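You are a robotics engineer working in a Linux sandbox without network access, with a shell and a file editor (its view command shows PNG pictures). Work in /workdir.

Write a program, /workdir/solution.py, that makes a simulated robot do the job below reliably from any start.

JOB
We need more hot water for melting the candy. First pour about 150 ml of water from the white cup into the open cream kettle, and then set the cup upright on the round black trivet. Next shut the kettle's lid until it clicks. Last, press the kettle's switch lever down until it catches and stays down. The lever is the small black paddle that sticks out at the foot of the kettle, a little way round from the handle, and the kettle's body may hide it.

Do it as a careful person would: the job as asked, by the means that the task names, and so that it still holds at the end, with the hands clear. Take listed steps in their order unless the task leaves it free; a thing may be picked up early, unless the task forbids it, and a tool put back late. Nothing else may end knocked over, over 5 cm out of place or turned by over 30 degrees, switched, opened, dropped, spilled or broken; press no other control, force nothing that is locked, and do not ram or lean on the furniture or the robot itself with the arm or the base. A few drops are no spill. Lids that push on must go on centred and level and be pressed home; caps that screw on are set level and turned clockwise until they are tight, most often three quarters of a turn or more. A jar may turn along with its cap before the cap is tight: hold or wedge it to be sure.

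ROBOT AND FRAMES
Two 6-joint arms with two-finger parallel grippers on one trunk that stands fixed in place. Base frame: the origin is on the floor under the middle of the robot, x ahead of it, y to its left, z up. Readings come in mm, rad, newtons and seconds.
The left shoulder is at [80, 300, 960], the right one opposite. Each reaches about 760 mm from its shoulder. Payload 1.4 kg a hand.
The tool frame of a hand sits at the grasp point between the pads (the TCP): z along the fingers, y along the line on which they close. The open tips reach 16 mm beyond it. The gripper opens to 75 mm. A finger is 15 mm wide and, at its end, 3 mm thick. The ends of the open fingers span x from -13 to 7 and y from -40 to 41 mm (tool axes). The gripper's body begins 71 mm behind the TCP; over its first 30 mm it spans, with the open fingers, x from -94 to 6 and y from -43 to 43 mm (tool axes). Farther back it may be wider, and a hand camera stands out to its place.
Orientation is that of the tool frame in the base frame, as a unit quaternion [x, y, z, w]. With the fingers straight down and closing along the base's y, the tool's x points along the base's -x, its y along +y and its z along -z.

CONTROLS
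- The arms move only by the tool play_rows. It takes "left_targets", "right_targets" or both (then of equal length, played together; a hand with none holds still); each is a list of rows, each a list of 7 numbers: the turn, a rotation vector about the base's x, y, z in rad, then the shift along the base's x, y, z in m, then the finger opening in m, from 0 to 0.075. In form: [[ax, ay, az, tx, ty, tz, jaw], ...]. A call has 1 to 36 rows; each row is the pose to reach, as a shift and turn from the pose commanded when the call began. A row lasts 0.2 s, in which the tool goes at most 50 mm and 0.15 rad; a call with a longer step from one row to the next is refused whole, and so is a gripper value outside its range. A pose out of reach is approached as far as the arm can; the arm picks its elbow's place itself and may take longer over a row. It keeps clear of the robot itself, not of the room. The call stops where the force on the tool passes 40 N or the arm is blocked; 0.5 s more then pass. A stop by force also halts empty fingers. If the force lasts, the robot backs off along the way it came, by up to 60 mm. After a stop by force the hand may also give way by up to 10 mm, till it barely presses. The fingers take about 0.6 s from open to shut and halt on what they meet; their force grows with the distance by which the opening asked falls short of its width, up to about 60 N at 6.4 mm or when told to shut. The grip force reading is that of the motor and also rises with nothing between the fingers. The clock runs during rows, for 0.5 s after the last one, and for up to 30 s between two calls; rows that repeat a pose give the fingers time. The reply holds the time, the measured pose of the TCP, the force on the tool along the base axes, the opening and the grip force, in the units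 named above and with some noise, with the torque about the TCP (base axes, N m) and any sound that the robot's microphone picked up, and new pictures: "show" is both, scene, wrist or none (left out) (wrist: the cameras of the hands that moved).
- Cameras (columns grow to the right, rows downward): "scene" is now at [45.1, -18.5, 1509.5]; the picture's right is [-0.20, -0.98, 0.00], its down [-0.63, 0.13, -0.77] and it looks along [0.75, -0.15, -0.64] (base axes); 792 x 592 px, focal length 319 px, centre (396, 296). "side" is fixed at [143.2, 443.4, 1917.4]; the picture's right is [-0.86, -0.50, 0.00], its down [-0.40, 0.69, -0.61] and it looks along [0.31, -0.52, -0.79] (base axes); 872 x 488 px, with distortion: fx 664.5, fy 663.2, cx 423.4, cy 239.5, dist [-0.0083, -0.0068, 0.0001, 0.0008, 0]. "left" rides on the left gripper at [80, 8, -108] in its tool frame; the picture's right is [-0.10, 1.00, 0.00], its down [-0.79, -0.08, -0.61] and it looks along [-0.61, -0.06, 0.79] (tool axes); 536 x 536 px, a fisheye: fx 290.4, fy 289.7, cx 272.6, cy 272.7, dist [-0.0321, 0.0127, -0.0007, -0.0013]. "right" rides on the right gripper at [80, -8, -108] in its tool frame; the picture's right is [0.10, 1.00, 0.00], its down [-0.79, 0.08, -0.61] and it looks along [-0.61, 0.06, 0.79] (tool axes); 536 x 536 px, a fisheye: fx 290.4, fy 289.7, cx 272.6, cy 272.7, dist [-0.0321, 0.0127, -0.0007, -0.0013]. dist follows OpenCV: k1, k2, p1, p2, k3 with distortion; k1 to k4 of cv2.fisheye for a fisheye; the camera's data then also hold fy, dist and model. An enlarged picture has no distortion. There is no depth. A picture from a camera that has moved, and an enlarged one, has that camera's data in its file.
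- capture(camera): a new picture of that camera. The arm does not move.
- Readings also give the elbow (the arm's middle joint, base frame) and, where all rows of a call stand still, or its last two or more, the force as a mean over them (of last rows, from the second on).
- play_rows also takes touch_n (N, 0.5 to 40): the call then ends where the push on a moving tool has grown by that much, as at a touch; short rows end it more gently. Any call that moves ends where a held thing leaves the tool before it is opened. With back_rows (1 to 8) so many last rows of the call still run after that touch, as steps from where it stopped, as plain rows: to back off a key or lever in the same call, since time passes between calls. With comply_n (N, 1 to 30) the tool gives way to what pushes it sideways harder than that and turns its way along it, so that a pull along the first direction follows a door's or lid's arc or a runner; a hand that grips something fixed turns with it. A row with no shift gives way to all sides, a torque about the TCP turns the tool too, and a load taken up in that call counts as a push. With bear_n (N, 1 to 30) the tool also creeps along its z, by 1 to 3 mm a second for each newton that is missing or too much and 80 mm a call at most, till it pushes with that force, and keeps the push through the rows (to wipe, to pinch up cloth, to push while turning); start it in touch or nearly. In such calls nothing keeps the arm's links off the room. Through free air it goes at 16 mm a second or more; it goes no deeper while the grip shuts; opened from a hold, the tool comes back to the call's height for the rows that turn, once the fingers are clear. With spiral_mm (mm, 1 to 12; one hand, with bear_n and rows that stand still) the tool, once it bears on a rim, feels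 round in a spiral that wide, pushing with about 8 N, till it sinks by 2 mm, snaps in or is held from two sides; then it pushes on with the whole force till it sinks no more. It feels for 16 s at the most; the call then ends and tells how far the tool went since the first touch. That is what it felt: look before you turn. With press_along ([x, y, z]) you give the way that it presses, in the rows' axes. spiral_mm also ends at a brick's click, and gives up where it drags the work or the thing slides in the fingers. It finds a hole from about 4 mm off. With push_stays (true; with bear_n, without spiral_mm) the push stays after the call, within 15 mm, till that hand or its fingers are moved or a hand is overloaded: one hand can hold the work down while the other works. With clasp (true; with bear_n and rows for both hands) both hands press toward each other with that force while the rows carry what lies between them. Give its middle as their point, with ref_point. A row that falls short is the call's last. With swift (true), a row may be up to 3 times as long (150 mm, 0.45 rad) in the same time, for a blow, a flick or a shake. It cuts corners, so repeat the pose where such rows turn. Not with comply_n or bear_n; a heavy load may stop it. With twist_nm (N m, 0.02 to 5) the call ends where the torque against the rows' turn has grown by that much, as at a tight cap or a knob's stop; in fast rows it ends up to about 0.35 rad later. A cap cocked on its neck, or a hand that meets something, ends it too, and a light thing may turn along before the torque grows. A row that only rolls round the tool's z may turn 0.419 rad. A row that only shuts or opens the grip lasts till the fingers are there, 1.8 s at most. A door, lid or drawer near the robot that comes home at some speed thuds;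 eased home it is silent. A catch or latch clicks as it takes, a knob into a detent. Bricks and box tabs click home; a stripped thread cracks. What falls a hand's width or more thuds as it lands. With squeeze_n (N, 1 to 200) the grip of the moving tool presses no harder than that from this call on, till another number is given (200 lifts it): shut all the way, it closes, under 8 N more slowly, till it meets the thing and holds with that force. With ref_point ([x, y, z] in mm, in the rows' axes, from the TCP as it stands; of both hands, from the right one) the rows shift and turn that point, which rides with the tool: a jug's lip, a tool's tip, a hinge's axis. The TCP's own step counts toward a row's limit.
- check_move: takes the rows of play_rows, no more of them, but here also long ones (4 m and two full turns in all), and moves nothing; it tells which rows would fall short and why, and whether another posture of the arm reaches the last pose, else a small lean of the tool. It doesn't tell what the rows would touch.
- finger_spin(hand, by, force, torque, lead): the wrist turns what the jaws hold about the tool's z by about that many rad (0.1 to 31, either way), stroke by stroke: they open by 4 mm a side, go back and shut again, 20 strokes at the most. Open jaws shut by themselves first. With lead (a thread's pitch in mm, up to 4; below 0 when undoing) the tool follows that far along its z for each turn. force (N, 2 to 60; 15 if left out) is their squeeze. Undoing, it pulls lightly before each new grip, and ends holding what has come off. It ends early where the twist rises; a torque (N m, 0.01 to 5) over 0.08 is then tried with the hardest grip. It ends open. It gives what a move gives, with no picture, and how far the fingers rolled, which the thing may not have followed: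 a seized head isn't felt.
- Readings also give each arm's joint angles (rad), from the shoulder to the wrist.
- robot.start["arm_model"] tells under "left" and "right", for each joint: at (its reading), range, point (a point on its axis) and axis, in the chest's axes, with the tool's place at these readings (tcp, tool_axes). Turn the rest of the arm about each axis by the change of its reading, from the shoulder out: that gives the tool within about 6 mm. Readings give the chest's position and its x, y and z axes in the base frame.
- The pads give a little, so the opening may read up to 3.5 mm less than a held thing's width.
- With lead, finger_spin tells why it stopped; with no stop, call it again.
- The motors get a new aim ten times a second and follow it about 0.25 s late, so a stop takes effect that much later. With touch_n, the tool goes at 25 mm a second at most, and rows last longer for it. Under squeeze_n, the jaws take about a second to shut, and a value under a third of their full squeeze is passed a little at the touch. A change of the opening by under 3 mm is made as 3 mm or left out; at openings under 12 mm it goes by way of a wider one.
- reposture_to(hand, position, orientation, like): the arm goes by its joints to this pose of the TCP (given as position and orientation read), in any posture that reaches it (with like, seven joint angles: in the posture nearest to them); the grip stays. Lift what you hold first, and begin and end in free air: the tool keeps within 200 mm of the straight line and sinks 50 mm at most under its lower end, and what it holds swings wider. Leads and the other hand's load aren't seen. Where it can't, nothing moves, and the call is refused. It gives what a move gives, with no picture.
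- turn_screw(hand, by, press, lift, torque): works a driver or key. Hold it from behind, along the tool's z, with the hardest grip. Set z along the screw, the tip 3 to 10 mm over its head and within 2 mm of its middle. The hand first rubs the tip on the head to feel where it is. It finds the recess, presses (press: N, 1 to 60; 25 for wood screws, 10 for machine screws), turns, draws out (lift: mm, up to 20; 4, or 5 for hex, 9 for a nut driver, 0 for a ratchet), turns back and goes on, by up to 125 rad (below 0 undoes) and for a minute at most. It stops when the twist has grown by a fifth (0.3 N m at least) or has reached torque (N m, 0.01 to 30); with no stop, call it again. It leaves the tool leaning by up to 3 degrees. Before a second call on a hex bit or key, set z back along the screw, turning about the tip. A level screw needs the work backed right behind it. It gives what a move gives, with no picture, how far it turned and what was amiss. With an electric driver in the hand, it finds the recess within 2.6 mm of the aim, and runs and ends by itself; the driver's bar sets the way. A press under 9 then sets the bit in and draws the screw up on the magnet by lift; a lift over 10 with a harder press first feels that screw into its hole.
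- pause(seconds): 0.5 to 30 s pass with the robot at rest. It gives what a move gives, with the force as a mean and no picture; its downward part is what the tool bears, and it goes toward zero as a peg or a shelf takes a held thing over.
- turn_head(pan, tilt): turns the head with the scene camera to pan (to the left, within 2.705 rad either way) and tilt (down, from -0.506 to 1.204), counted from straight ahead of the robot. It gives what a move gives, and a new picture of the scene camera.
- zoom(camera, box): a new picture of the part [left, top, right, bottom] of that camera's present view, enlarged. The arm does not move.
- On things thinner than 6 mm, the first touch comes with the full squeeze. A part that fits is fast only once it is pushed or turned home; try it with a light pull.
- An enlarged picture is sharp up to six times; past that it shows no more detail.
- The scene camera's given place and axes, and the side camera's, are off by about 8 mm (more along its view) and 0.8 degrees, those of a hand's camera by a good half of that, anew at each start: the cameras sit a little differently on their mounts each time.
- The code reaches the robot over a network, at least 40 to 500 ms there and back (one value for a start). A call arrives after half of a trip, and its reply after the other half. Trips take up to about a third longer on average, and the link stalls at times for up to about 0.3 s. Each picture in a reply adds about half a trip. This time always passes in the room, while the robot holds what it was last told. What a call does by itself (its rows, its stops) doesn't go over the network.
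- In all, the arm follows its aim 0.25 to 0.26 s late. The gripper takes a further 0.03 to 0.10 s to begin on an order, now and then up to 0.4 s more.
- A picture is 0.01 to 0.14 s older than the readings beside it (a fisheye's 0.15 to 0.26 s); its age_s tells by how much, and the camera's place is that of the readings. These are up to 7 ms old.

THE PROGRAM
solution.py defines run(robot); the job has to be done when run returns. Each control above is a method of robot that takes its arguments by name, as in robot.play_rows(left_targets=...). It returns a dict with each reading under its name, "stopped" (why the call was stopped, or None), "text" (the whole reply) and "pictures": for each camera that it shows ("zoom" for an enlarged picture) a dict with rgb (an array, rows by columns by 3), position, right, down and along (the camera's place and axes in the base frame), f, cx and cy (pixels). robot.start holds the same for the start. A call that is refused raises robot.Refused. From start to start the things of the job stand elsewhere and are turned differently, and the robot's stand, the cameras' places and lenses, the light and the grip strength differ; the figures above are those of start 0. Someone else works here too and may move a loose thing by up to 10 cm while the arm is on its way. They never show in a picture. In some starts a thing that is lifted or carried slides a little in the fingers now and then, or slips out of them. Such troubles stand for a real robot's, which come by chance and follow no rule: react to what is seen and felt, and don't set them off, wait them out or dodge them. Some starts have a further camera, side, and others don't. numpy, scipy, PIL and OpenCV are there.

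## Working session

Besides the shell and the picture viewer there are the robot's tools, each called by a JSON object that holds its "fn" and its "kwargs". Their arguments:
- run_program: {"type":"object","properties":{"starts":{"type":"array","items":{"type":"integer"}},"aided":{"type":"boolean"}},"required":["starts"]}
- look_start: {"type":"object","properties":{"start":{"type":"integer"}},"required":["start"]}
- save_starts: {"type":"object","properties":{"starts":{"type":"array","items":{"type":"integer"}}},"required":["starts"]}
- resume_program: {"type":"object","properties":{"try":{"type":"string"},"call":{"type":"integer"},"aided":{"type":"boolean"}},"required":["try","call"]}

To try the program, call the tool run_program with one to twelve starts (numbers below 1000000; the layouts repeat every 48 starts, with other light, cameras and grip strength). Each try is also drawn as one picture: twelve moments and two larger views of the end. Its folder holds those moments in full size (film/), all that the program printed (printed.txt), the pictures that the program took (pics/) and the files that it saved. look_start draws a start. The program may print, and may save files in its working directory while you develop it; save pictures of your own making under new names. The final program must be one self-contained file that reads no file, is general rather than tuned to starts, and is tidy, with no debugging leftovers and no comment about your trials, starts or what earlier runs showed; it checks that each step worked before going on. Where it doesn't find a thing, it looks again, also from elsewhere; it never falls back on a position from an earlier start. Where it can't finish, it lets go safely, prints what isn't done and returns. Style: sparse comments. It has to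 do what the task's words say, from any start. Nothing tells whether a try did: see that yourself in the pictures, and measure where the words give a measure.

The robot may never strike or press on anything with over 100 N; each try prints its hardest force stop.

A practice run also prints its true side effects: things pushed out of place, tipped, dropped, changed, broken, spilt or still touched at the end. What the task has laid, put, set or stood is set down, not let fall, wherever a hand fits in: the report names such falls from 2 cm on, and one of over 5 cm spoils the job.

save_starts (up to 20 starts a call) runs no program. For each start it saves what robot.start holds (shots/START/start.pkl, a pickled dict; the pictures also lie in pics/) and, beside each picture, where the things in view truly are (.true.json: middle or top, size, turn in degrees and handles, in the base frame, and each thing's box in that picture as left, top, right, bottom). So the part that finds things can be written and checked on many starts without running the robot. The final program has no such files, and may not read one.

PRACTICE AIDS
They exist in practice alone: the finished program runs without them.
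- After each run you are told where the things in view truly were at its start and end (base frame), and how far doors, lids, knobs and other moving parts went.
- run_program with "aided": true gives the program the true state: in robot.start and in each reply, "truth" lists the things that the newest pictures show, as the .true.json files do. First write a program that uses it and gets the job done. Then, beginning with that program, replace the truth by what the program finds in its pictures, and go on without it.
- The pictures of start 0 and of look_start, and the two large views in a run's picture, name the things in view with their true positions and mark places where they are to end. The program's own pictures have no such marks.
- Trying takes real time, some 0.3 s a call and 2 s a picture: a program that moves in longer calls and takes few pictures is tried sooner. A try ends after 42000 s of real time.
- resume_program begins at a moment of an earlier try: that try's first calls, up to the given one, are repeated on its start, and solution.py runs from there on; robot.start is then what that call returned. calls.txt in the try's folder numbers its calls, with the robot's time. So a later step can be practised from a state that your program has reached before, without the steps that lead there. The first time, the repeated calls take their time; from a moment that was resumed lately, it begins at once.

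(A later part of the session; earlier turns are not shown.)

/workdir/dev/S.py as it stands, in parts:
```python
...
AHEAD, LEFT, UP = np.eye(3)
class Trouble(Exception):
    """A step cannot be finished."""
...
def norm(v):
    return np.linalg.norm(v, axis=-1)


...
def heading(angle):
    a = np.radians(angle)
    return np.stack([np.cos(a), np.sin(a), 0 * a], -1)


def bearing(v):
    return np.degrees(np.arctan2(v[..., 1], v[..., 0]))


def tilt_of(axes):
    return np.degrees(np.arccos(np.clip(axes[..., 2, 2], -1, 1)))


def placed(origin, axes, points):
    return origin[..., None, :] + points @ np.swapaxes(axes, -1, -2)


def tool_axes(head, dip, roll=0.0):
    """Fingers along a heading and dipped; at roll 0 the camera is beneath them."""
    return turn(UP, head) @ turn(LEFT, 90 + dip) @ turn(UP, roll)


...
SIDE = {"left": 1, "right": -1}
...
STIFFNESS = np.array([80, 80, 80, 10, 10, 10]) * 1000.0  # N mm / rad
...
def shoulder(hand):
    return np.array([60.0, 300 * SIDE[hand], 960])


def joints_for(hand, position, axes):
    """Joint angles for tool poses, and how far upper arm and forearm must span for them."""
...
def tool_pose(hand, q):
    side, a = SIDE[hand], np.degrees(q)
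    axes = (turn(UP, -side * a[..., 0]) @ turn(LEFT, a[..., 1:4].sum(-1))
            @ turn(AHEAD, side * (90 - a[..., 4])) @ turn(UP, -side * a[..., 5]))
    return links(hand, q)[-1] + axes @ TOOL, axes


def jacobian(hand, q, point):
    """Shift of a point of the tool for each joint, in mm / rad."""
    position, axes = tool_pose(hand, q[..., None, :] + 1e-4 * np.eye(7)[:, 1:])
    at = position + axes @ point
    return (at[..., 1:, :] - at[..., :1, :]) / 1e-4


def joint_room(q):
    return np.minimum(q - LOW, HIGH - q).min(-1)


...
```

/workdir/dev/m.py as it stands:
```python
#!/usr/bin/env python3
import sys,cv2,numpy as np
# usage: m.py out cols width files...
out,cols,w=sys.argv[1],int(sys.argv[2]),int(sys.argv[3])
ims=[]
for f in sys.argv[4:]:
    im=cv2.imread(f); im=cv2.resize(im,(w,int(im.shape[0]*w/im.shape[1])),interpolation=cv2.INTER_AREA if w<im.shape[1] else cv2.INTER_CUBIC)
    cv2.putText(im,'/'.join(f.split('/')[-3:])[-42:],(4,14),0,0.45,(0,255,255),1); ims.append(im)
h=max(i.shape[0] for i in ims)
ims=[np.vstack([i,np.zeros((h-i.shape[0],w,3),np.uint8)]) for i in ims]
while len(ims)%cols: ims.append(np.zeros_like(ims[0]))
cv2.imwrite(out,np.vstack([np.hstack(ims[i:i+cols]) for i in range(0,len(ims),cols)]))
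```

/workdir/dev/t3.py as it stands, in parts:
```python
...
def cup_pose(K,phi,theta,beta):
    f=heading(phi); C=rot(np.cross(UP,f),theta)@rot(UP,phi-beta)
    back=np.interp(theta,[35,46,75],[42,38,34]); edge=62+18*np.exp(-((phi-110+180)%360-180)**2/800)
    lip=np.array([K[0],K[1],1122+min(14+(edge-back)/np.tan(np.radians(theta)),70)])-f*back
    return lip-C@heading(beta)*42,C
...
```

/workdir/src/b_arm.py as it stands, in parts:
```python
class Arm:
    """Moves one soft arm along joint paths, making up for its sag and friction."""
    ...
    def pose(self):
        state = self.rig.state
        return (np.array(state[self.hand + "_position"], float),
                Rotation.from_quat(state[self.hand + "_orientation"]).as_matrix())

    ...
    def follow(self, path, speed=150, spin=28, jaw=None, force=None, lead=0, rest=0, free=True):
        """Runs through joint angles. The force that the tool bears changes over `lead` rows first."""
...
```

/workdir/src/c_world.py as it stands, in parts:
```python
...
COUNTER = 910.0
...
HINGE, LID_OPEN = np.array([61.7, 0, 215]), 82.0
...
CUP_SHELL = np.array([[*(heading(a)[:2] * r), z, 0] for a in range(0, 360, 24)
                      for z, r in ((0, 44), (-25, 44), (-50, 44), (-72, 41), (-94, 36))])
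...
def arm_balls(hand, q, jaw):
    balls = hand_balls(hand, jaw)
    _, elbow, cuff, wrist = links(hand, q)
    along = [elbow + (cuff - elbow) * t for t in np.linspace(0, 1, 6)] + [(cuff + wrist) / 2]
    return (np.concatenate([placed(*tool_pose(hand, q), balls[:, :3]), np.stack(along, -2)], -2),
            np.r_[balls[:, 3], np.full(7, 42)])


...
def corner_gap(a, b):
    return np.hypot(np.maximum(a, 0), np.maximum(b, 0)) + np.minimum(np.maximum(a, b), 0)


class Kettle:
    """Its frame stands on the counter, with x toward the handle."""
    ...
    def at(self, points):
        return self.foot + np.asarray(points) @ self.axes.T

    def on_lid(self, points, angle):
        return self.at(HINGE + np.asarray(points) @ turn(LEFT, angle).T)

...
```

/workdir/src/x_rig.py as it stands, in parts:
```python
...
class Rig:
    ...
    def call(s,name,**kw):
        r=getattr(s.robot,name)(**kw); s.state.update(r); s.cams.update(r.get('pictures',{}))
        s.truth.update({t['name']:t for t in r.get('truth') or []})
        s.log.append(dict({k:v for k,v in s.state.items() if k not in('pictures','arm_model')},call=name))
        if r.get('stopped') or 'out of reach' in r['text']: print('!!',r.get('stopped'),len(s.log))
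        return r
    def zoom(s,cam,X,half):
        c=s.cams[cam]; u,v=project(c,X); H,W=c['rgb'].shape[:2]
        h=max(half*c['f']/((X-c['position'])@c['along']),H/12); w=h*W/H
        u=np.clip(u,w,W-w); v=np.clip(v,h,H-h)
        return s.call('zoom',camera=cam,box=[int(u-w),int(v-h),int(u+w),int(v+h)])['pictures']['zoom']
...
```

View /workdir/v/a.png

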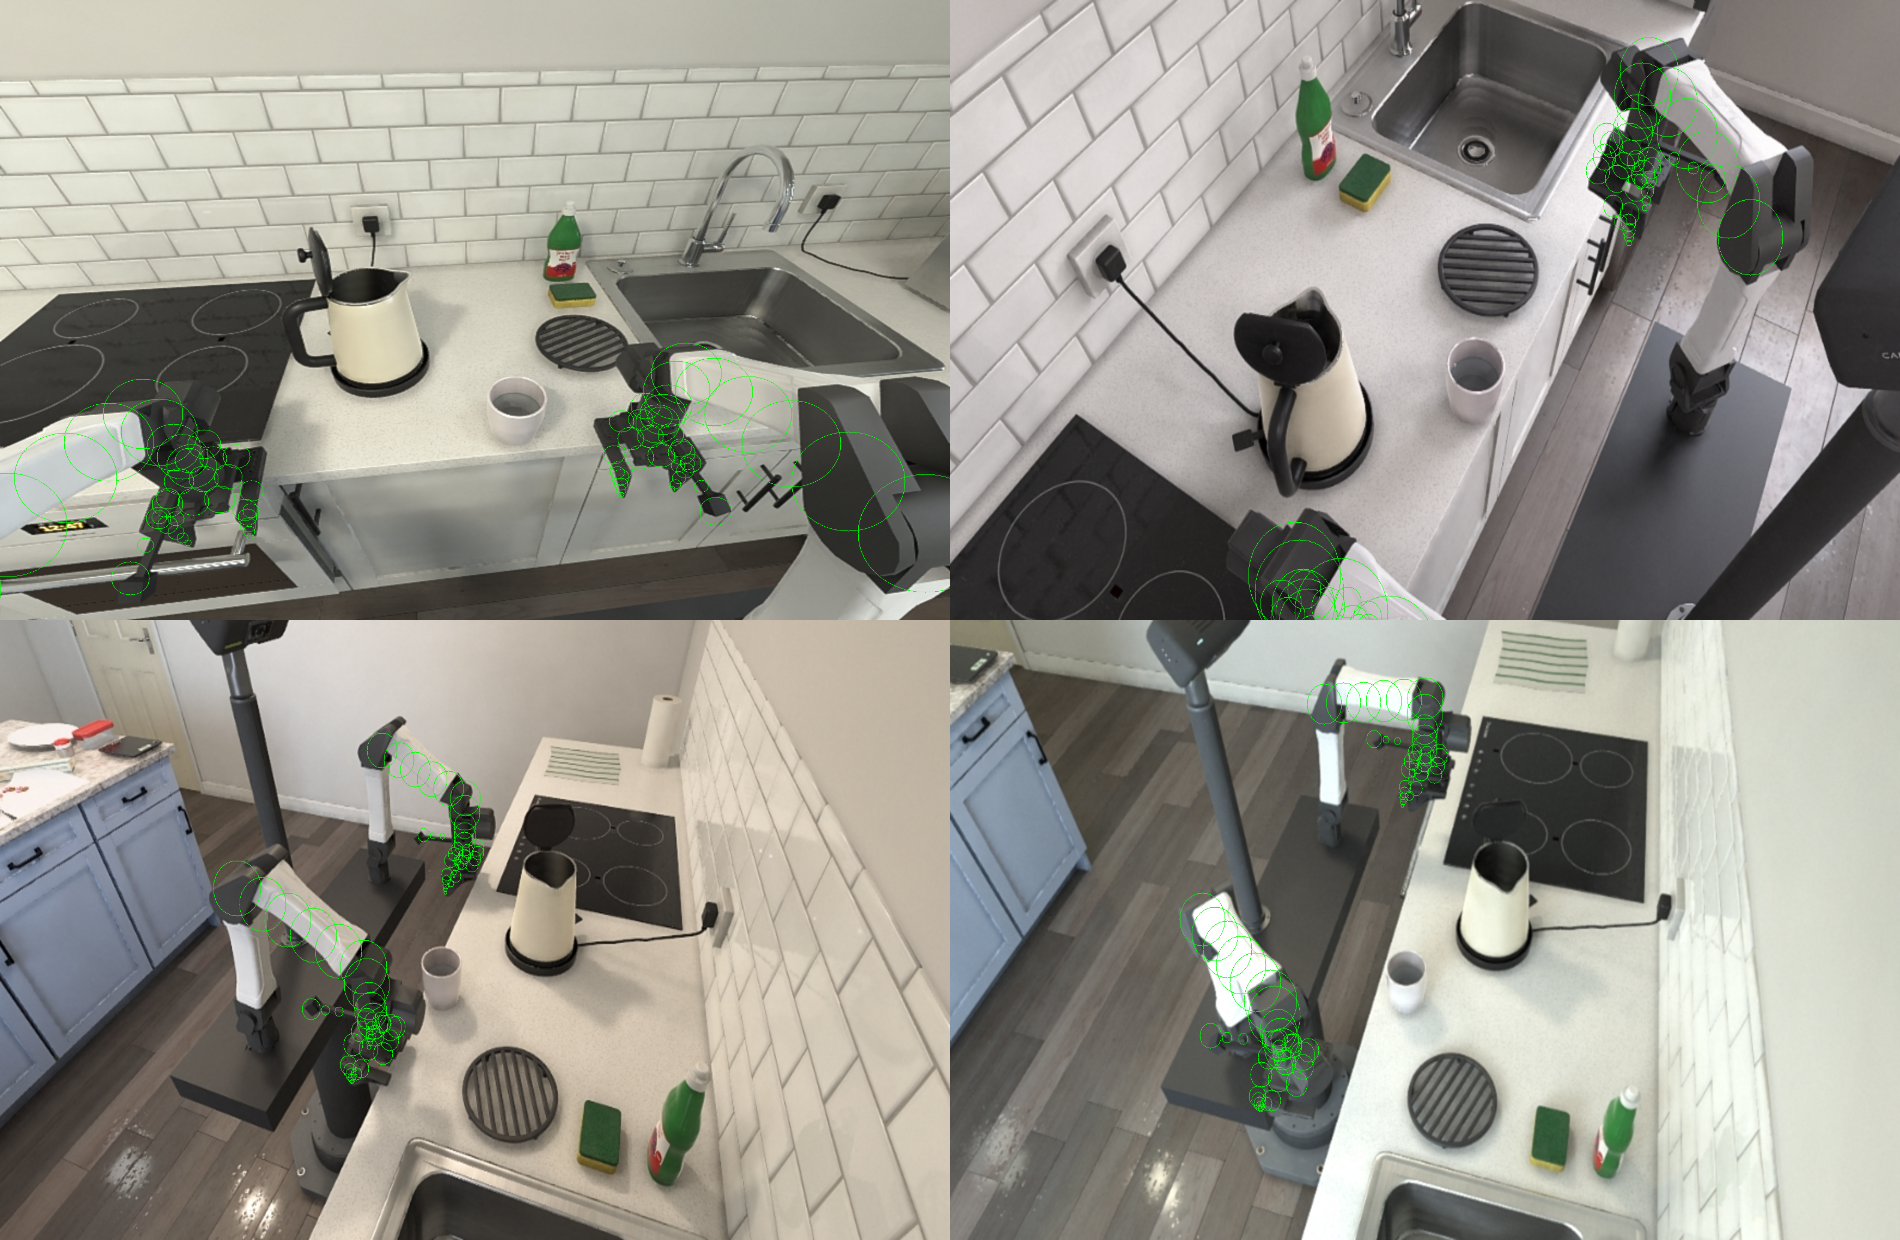

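```bash
cd /workdir/src; cat > d_plan.py <<'E'


# ---------------------------------------------------------------- planning

def excess(v):
    return np.maximum(v, 0)


def minimise(cost, low, high, count=900, rounds=22):
    """Evolutionary search within a box; `cost` rates many candidates at once."""
    rng = np.random.default_rng(0)
    low, high = np.array(low, float), np.array(high, float)
    x = rng.uniform(low, high, (count, len(low)))
    c = cost(x)
    for k in range(rounds):
        keep = np.argsort(c)[:30]
        x, c = x[keep], c[keep]
        a, b, base = (x[rng.integers(n, size=120)] for n in (30, 30, max(4, 30 - 2 * k)))
        new = base + 0.6 * (a - b) + rng.normal(size=base.shape) * (high - low) * 0.05 * 0.85**k
        new = np.clip(new, low, high)
        x, c = np.vstack([x, new]), np.r_[c, cost(new)]
    return x[c.argmin()], c.min()


def strain(q, span):
    """Zero for an easy posture, 100 and more for one that the arm cannot take."""
    return 0.02 * excess(span - 480)**2 + 25 * excess(span - 508) + 1200 * excess(0.2 - joint_room(q))


def crowding(gap, wanted):
    return 100 * (excess(wanted - gap) / wanted)**2


class Scene:
    """What stands on the counter, as far as it is known."""

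    def __init__(self):
        self.kettle = self.cup = self.trivet = None

    def gap(self, points, lid=None):
        gaps = [points[..., 2] - COUNTER - 6, self.kettle.gap(points, lid)]
        for top, radius in ((self.cup, 45), (self.trivet, 90)):
            if top is not None:
                gaps.append(corner_gap(norm(points[..., :2] - top[:2]) - radius, points[..., 2] - top[2]))
        return np.min(gaps, axis=0)

    def arm_gaps(self, hand, q, jaw=0, lid=None):
        centres, radii = arm_balls(hand, q, jaw)
        return self.gap(centres, lid) - radii

    def route(self, hand, start, goal, jaw=0, hold=None):
        """Joint path that keeps clear of things and keeps a held cup from tilting further."""
        def rate(q):
            gap, tilt = self.arm_gaps(hand, q, jaw).min(-1), np.zeros(q.shape[:-1])
            if hold:
                rim, axes = hold.cup_pose(*tool_pose(hand, q))
                gap = np.minimum(gap, self.gap(placed(rim, axes, CUP_SHELL[:, :3])).min(-1))
                tilt = tilt_of(axes)
            return gap, tilt

        def path(bulge):
            return start + t * (goal - start) + 4 * t * (1 - t) * bulge[..., None, :]

        def cost(bulge):
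            q = path(bulge)
            gap, tilt = rate(q)
            return (3 * excess(wanted - gap) + 6 * excess(tilt - steepest) + 1000 * excess(-joint_room(q))
                    + 1000 * excess(0.45 - q[..., 2])).max(-1) + 8 * norm(bulge)

        t = np.linspace(0, 1, 21)[:, None]
        ends, tilts = rate(np.array([start, goal]))
        wanted = np.interp(t[:, 0], [0, 0.3, 0.7, 1], np.minimum([ends[0], 45, 45, ends[1]], 45))
        steepest = max(tilts.max(), 20)
        bulge = np.zeros(6)
        if cost(bulge) > 3:
            bulge, worst = minimise(cost, [-0.6] * 6, [0.6] * 6, count=120, rounds=6)
            if worst > 70:
                raise Trouble(f"no free way for the {hand} arm")
        return path(bulge)[1:]


def fingertip(jaw, finger):
    return np.stack([0 * jaw + 2, finger * (jaw / 2 + 2), 0 * jaw + 7], -1)


def pointing(hand, target, angles, tip):
    axes = tool_axes(*np.moveaxis(angles, -1, 0))
    return joints_for(hand, target - axes @ tip, axes)


def yielding(hand, q, tip, force):
    """Cost of how far the joints give under a downward push, and of their running out of range."""
    lever = jacobian(hand, q, tip)[..., 2]
    aim = q - lever * force / STIFFNESS
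    return (lever**2 / STIFFNESS).sum(-1) + 100 * excess(0.05 - joint_room(aim))


def plan_lid(scene, hand):
    """Joint path on which the shut fingertips sweep the lid down, beside its knob."""
    kettle, tip = scene.kettle, fingertip(0.0, 0)
    angles = np.array([LID_OPEN + 22, LID_OPEN, 62, 41, 20, 0])
    near = 30 * np.sign((shoulder(hand) - kettle.foot) @ kettle.axes[:, 1])
    spots = np.array([kettle.on_lid([np.interp(a, [0, 60], [-76, -68]), near, 13], a) for a in angles])
    share = np.linspace(0, 1, len(angles))[:, None]

    def path(x):
        return pointing(hand, spots, x[..., None, :3] + (1 - share) * x[..., None, 3:], tip)

    def cost(x):
        q, span = path(x)
        gaps = np.min([scene.arm_gaps(hand, q[:, k], lid=min(a, LID_OPEN)) for k, a in enumerate(angles)], axis=0)
        return (strain(q, span).max(-1) + crowding(gaps[:, 4:10].min(-1) + 6, 14) + crowding(gaps[:, 10:].min(-1), 25)
                + yielding(hand, q[:, -1], tip, 28) + 0.1 * (norm(x[:, 3:]) + abs(x[:, 2])))

    ahead = bearing(kettle.foot - shoulder(hand))
    x, worst = minimise(cost, [ahead - 60, 0, -90, -30, -30, -30], [ahead + 60, 70, 90, 30, 30, 30], 400, 12)
    return worst, path(x)[0], tip, x


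def plan_lever(scene, hand, paddle, jaw, finger):
    """Orientation in which one fingertip can come down on the paddle."""
    tip = fingertip(jaw, finger)
    spots = paddle + np.array([35, 5, -8])[:, None] * UP
    pressing = [0, 1, 2, 3] if jaw == 0 else [(1 - finger) // 2 + k for k in (0, 2)]

    def cost(x):
        q, span = pointing(hand, spots, x[:, None], tip)
        gap = np.delete(scene.arm_gaps(hand, q, jaw), pressing, -1).min((1, 2))
        return (strain(q, span).max(-1) + crowding(gap, 28) + yielding(hand, q[:, -1], tip, 28)
                + 0.05 * abs(x[:, 2]) + 2 * excess(28 - x[:, 1]))

    ahead = bearing(paddle - shoulder(hand))
    x, worst = minimise(cost, [ahead - 80, 10, -115], [ahead + 80, 85, 115], 700, 10)
    return worst, x, tip
E
cat a_geo.py b_arm.py c_world.py d_plan.py > ../dev/S.py; cd ../dev; cat > t10.py <<'E'
from S import *
import time
np.set_printoptions(precision=0,suppress=True,linewidth=170)
for K in [(561,50),(561,150),(611,0),(611,100),(611,200),(661,50)]:
    sc=Scene(); sc.kettle=Kettle([*K,910],110); t=time.time()
    for h in SIDE:
        w,q,tip,x=plan_lid(sc,h); print(K,h,'lid %.0f'%w,x,joints_for(h,*tool_pose(h,q))[1])
    sc.kettle.lid=0.; P=sc.kettle.at(heading(-60.)*116+[0,0,42])
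    for jaw,f in((0.,0),(40.,-1),(75.,-1),(75.,1)):
        w,x,tip=plan_lever(sc,'left',P,jaw,f); q,d=pointing('left',P,x,tip); g=sc.arm_gaps('left',q,jaw)[4:]
        print('    lever',jaw,f,'%.0f'%w,x,'d %.0f gap %.0f ball %d'%(d,g.min(),g.argmin()+4),'y %.1f'%yielding('left',q,tip,28))
print(time.time()-t)
E
python3 t10.py
```

```text
(561, 50) left lid 10 [-56.  24.   0.   2.  -7.   4.] [442. 461. 473. 480. 481. 476.]
(561, 50) right lid 27 [ 16.  25. -42. -14. -30. -30.] [489. 487. 487. 487. 486. 487.]
    lever 0.0 0 19 [-46.  37. -26.] d 477 gap 24 ball 36 y 8.0
    lever 40.0 -1 19 [-62.  30.  30.] d 477 gap 24 ball 20 y 7.9
    lever 75.0 -1 13 [-58.  28.  34.] d 476 gap 25 ball 13 y 7.9
    lever 75.0 1 63 [-69.  13. -78.] d 486 gap 16 ball 27 y 6.8
(561, 150) left lid 8 [-58.  26.  -0.   4.  -7.   4.] [457. 471. 478. 482. 479. 472.]
(561, 150) right lid 95 [ 18.  15. -55.   6. -26. -30.] [505. 503. 503. 504. 504. 508.]
    lever 0.0 0 21 [-47.  37. -28.] d 482 gap 24 ball 36 y 7.1
    lever 40.0 -1 23 [-58.  29.  29.] d 476 gap 20 ball 20 y 7.3
    lever 75.0 -1 17 [-56.  27.  35.] d 475 gap 24 ball 13 y 7.2
    lever 75.0 1 77 [-67.  10. -74.] d 488 gap 15 ball 27 y 6.3
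(611, 0) left lid 16 [-25.  19.   6.  -1. -10.   1.] [421. 447. 465. 480. 488. 488.]
(611, 0) right lid 24 [ -7.  16.  -1.  -5. -30. -26.] [492. 487. 488. 490. 490. 491.]
    lever 0.0 0 80 [-56.  28.  31.] d 485 gap 7 ball 26 y 10.6
    lever 40.0 -1 55 [-51.  27.  30.] d 494 gap 15 ball 20 y 10.2
    lever 75.0 -1 44 [-50.  23.  35.] d 493 gap 20 ball 13 y 10.1
    lever 75.0 1 114 [-62.  10. -68.] d 498 gap 12 ball 27 y 8.8
(611, 100) left lid 11 [-31.  24.   1.  -0.  -6.   0.] [446. 463. 474. 481. 481. 475.]
(611, 100) right lid 89 [  9.  11. -43.  10. -24. -30.] [502. 502. 503. 504. 504. 507.]
    lever 0.0 0 73 [-40.  32. -26.] d 495 gap 13 ball 36 y 9.0
    lever 40.0 -1 48 [-51.  27.  29.] d 491 gap 15 ball 20 y 9.0
    lever 75.0 -1 39 [-50.  23.  35.] d 488 gap 19 ball 13 y 9.0
    lever 75.0 1 111 [-34.  28. -88.] d 483 gap 1 ball 28 y 9.2
(611, 200) left lid 10 [-38.  24.  -0.   3.  -4.   2.] [465. 477. 482. 483. 478. 468.]
(611, 200) right lid 564 [ -1.   8.  90.  30. -22.  12.] [516. 514. 511. 509. 510. 516.]
    lever 0.0 0 87 [-54.  28.  30.] d 494 gap 7 ball 26 y 8.7
    lever 40.0 -1 66 [-51.  24.  34.] d 493 gap 12 ball 36 y 8.5
    lever 75.0 -1 51 [-48.  20.  37.] d 485 gap 16 ball 36 y 8.5
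    lever 75.0 1 122 [-34.  27. -91.] d 492 gap 1 ball 28 y 8.4
(661, 50) left lid 22 [-12.  15.   0. -10.  -8.  -5.] [436. 457. 473. 486. 492. 492.]
(661, 50) right lid 70 [ 16.  14. -40.  -4. -29. -30.] [506. 502. 501. 502. 503. 506.]
    lever 0.0 0 154 [-41.  12. -72.] d 491 gap 9 ball 27 y 11.0
    lever 40.0 -1 155 [-20.  29. -41.] d 497 gap -2 ball 29 y 12.0
    lever 75.0 -1 104 [-40.  17.  36.] d 497 gap 7 ball 26 y 11.7
    lever 75.0 1 163 [-47.  10. -62.] d 499 gap 3 ball 28 y 10.9
0.9965212345123291
```

```bash
cd /workdir/src; cat > x2.py <<'E'
def run(robot):
    g=Rig(robot); h='left'; arm=Arm(g,h); J=lambda p,R:joints_for(h,np.array(p,float),R)[0]
    sc=Scene(); K=g.truth['kettle']['centre']; sc.kettle=Kettle([K[0]+11,K[1]-30,910],110); k=sc.kettle
    def say(tag,want=None):
        a,A=arm.pose; r=g.state
        ex=[l for l in r['text'].split('\n') if not l.startswith(('left_','right_','chest','clock','head')) and 'allow a turn' not in l]
        print(tag,r['clock'],'err',None if want is None else a-tool_pose(h,want)[0],'F',r[h+'_ft_force'],'lid',g.truth['kettle lid']['now'],'sw',g.truth.get('kettle switch',{}).get('now'),np.array(g.truth['kettle']['centre'])-K,g.truth['kettle']['yaw'],*ex)
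    if arm.pose[0][2]<950: arm.follow([J([270,300,1000],tool_axes(0.,70.))])
    w,qs,tip,x=plan_lid(sc,h); arm.force_at=tip
    arm.follow(sc.route(h,arm.q,qs[0]),jaw=0); arm.follow([qs[0]]); say('pre',qs[0]); g.zoom('scene',k.mouth+UP*30,110)
    for q in qs[1:]:
        arm.follow([q],speed=50,free=False); say('sweep',q); g.zoom('scene',k.mouth+UP*30,110)
    for F in(3,6,10,14,18,22,26):
        arm.follow([qs[-1]],force=UP*F,lead=3,free=False); say('press%d'%F,qs[-1])
        if 'click' in g.state['text']: break
    g.zoom('scene',k.mouth+UP*30,110)
    arm.follow([qs[-1]],force=UP*0,lead=4,free=False); say('off',qs[-1])
    arm.follow([qs[-2],qs[-3]],speed=60); say('up',qs[-3]); g.zoom('scene',k.mouth+UP*30,110)
    k.lid=0.; P=k.at(heading(-60.)*116+[0,0,42])
    w,x,tip=plan_lever(sc,h,P,75.,-1); arm.force_at=tip; at=lambda d:pointing(h,P+d,x,tip)[0]
    q=at(UP*45+k.axes[:,0]*30); arm.follow(sc.route(h,arm.q,q,75),jaw=75); arm.follow([q]); say('pre',q); g.call('capture',camera='left'); g.zoom('side',P,130)
    q=at(UP*25); arm.follow([q],speed=40); say('over',q); g.call('capture',camera='left'); g.zoom('side',P,130); g.zoom('scene',P,130)
    q=at(UP*3); arm.follow([q],speed=25,free=False); say('on',q); g.call('capture',camera='left'); g.zoom('side',P,130)
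    for F in(3,6,10,14,18,22,26):
        arm.follow([q],force=UP*F,lead=3,free=False); say('press%d'%F,q)
        if 'click' in g.state['text'] or arm.pose[0][2]<tool_pose(h,q)[0][2]-25: break
    g.call('capture',camera='left'); g.zoom('side',P,130)
    arm.follow([q],force=UP*0,lead=4,free=False); say('off',q)
    q=at(UP*25); arm.follow([q],speed=40); say('over',q); g.call('capture',camera='left'); g.zoom('side',P,130)
    pickle.dump(g.log,open('log.pkl','wb'))
E
cat a_geo.py b_arm.py c_world.py d_plan.py x_rig.py x2.py > ../solution.py
```

```text
(no output)
```

{"fn": "run_program", "kwargs": {"starts": [4], "aided": true}}

```text
start 4: the program ran to its end; ended at 58 s after 44 calls; force stops 0; side effects: none; picture: runs/015_start4/film.png
truly, at the start (base frame, mm): white cup middle [425.0, -117.0, 958.0], turned -120.0 degrees; kettle middle [600.0, 130.0, 1024.0], turned 110.0 degrees; trivet middle [622.0, -289.0, 919.0], turned -66.0 degrees; kettle lid middle [592.0, 150.0, 1182.0], turned to 82.0 degrees (shut 0.0, open 82.0); kettle switch middle [683.0, 185.0, 948.0], turned to 0.0 degrees (shut 0.0, open 14.0); oven temperature dial middle [365.0, 403.0, 816.0], turned to -0.0 degrees (shut 0.0, open 260.0); hob four zone key middle [472.0, 443.0, 916.0], slid to -0.0 (shut 0.0, open 2.0); hob three zone key middle [472.0, 483.0, 916.0], slid to -0.0 (shut 0.0, open 2.0); hob two zone key middle [472.0, 523.0, 916.0], slid to -0.0 (shut 0.0, open 2.0); hob one zone key middle [472.0, 563.0, 916.0], slid to -0.0 (shut 0.0, open 2.0); kettle base middle [611.0, 100.0, 921.0], turned -71.0 degrees; hob plus key middle [472.0, 623.0, 916.0], slid to -0.0 (shut 0.0, open 2.0); hob minus key middle [472.0, 663.0, 916.0],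 slid to -0.0 (shut 0.0, open 2.0); hob power key middle [472.0, 703.0, 916.0], slid to -0.0 (shut 0.0, open 2.0)
truly, at the end (base frame, mm): white cup middle [425.0, -117.0, 958.0], turned -120.0 degrees; kettle middle [595.0, 112.0, 1024.0], turned 113.0 degrees; trivet middle [622.0, -289.0, 919.0], turned -66.0 degrees; kettle lid middle [605.0, 86.0, 1128.0], turned to 2.9 degrees (shut 0.0, open 82.0); kettle switch middle [673.0, 171.0, 939.0], turned to 14.0 degrees (shut 0.0, open 14.0); kettle base cord middle [835.0, 121.0, 968.0]; kettle base middle [612.0, 87.0, 921.0], turned -72.0 degrees; kettle base plug middle [973.0, 120.0, 1070.0], turned -90.0 degrees; hob four zone key middle [472.0, 443.0, 916.0], slid to -0.0 (shut 0.0, open 2.0); oven temperature dial middle [365.0, 403.0, 816.0], turned to -0.0 degrees (shut 0.0, open 260.0)
truly, parts that move: kettle lid turns from 0 (shut) to 82 (open) degrees: 82 at the start, 2.3 to 82 on the way, 2.9 at the end; kettle switch turns from 0 (shut) to 14 (open) degrees: 0 at the start, 0 to 14 on the way, 14 at the end; oven temperature dial turns from 0 (shut) to 260 (open) degrees: -0 at the start, -0 to -0 on the way, -0 at the end; hob four zone key slides from 0 (shut) to 2 (open) mm: -0 at the start, -0 to -0 on the way, -0 at the end; hob three zone key slides from 0 (shut) to 2 (open) mm: -0 at the start, -0 to -0 on the way, -0 at the end; hob two zone key slides from 0 (shut) to 2 (open) mm: -0 at the start, -0 to -0 on the way, -0 at the end; hob one zone key slides from 0 (shut) to 2 (open) mm: -0 at the start, -0 to -0 on the way, -0 at the end; hob plus key slides from 0 (shut) to 2 (open) mm: -0 at the start, -0 to -0 on the way, -0 at the end
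pre 7.1 err [ 1.1 -0.8  2.9] F [2.9, 1.0, 3.7] lid 82.0 sw 0.0 [0. 0. 0.] 110.0
sweep 9.1 err [-1.  -0.4 -2.4] F [-4.7, 1.7, -5.2] lid 82.0 sw 0.0 [0. 0. 0.] 110.0
sweep 10.8 err [-1.1  0.1 -2.1] F [-2.6, 1.7, -2.3] lid 2.9 sw 0.0 [0. 0. 0.] 110.0
sweep 12.7 err [-2.8  0.3 -3.4] F [-7.3, 2.9, -6.3] lid 2.9 sw 0.0 [0. 0. 0.] 110.0
sweep 14.7 err [-1.2  0.3  4.8] F [-4.1, 1.6, -2.2] lid 2.9 sw 0.0 [0. 0. 0.] 110.0
sweep 16.6 err [-1.   0.2 -1.2] F [0.7, 1.4, 2.5] lid 2.9 sw 0.0 [0. 0. 0.] 110.0
press3 18.4 err [ -4.1   0.7 -14.7] F [-6.4, 3.1, -4.1] lid 2.8 sw 0.0 [0. 0. 0.] 110.0
press6 20.0 err [ -4.8  -0.4 -16.3] F [-5.8, 2.4, -0.5] lid 2.6 sw 0.0 [0. 0. 0.] 110.0
press10 21.7 err [ -5.7  -1.1 -17.9] F [1.6, -1.6, 8.7] lid 2.3 sw 0.0 [0. 0. 0.] 110.0
press14 23.4 err [-41.3   4.1 -97.6] F [-3.5, -1.8, 2.5] lid 2.8 sw 0.0 [0. 0. 0.] 110.0
press18 26.2 err [ -62.1   13.6 -117.8] F [-1.4, -0.3, 8.0] lid 2.7 sw 0.0 [0. 0. 0.] 110.0
press22 29.3 err [-101.    38.1 -195.8] F [4.0, -2.4, -1.8] lid 2.9 sw 0.0 [ 2. -1.  0.] 110.0
!! stopped in row 4 (left hand): the arm was blocked (hand on something outside); the commanded pose is now the measured one 21
press26 30.6 err [-112.4   45.4 -219.8] F [0.2, 0.1, 2.4] lid 2.9 sw 0.0 [ 3. -1.  0.] 110.0 the left forearm leant on something, up to 25 N stops so far: 1 stopped in row 4 (left hand): the arm was blocked (hand on something outside); the commanded pose is now the measured one
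off 35.0 err [-3.3 -2.5 -5.9] F [2.5, -2.8, 1.9] lid 39.0 sw 0.0 [7. 2. 0.] 108.0 stops so far: 1
up 37.2 err [-2.6 -2.6 -7.9] F [8.5, -4.2, 6.7] lid 61.2 sw 0.0 [7. 2. 0.] 108.0 stops so far: 1
pre 43.6 err [ 0.6  0.6 -5.3] F [-11.1, -0.4, -2.0] lid 2.9 sw 0.0 [ -5. -18.   0.] 113.0 stops so far: 1
over 46.2 err [-0.8 -0.2  1.1] F [-1.1, 0.2, 0.7] lid 2.9 sw 0.0 [ -5. -18.   0.] 113.0 stops so far: 1
on 49.0 err [-0.  -0.5 -3. ] F [3.0, 0.4, 1.1] lid 2.9 sw 0.0 [ -5. -18.   0.] 113.0 stops so far: 1
press3 51.0 err [-0.5  0.5 -8.9] F [5.7, 0.0, 4.2] lid 2.9 sw 1.0 [ -5. -18.   0.] 113.0 stops so far: 1
press6 52.7 err [ -3.6   1.7 -22.3] F [-11.1, -0.4, 1.3] lid 2.9 sw 14.0 [ -5. -18.   0.] 113.0 heard: click stops so far: 1
off 55.2 err [  0.8   1.3 -10.9] F [8.3, 0.5, 0.2] lid 2.9 sw 14.0 [ -5. -18.   0.] 113.0 stops so far: 1
over 57.2 err [ 0.6  1.6 -0.5] F [-6.4, -1.4, -2.2] lid 2.9 sw 14.0 [ -5. -18.   0.] 113.0 stops so far: 1
```

```bash
cd /workdir; P=runs/015_start4/pics; ls $P | grep png | tr '\n' ' '; Z=($(ls $P/*.png | tail -n +5)); python3 dev/m.py v/a.png 4 450 ${Z[1]} ${Z[2]} ${Z[5]} ${Z[8]} ${Z[10]} ${Z[11]} ${Z[12]} ${Z[15]}
```

```text
000_left.png 000_right.png 000_scene.png 000_side.png 005_zoom.png 007_zoom.png 009_zoom.png 012_zoom.png 014_zoom.png 016_zoom.png 026_zoom.png 030_zoom.png 034_left.png 035_zoom.png 037_left.png 038_zoom.png 039_zoom.png 042_left.png 043_zoom.png 046_left.png 047_zoom.png 051_left.png 052_zoom.png 
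```

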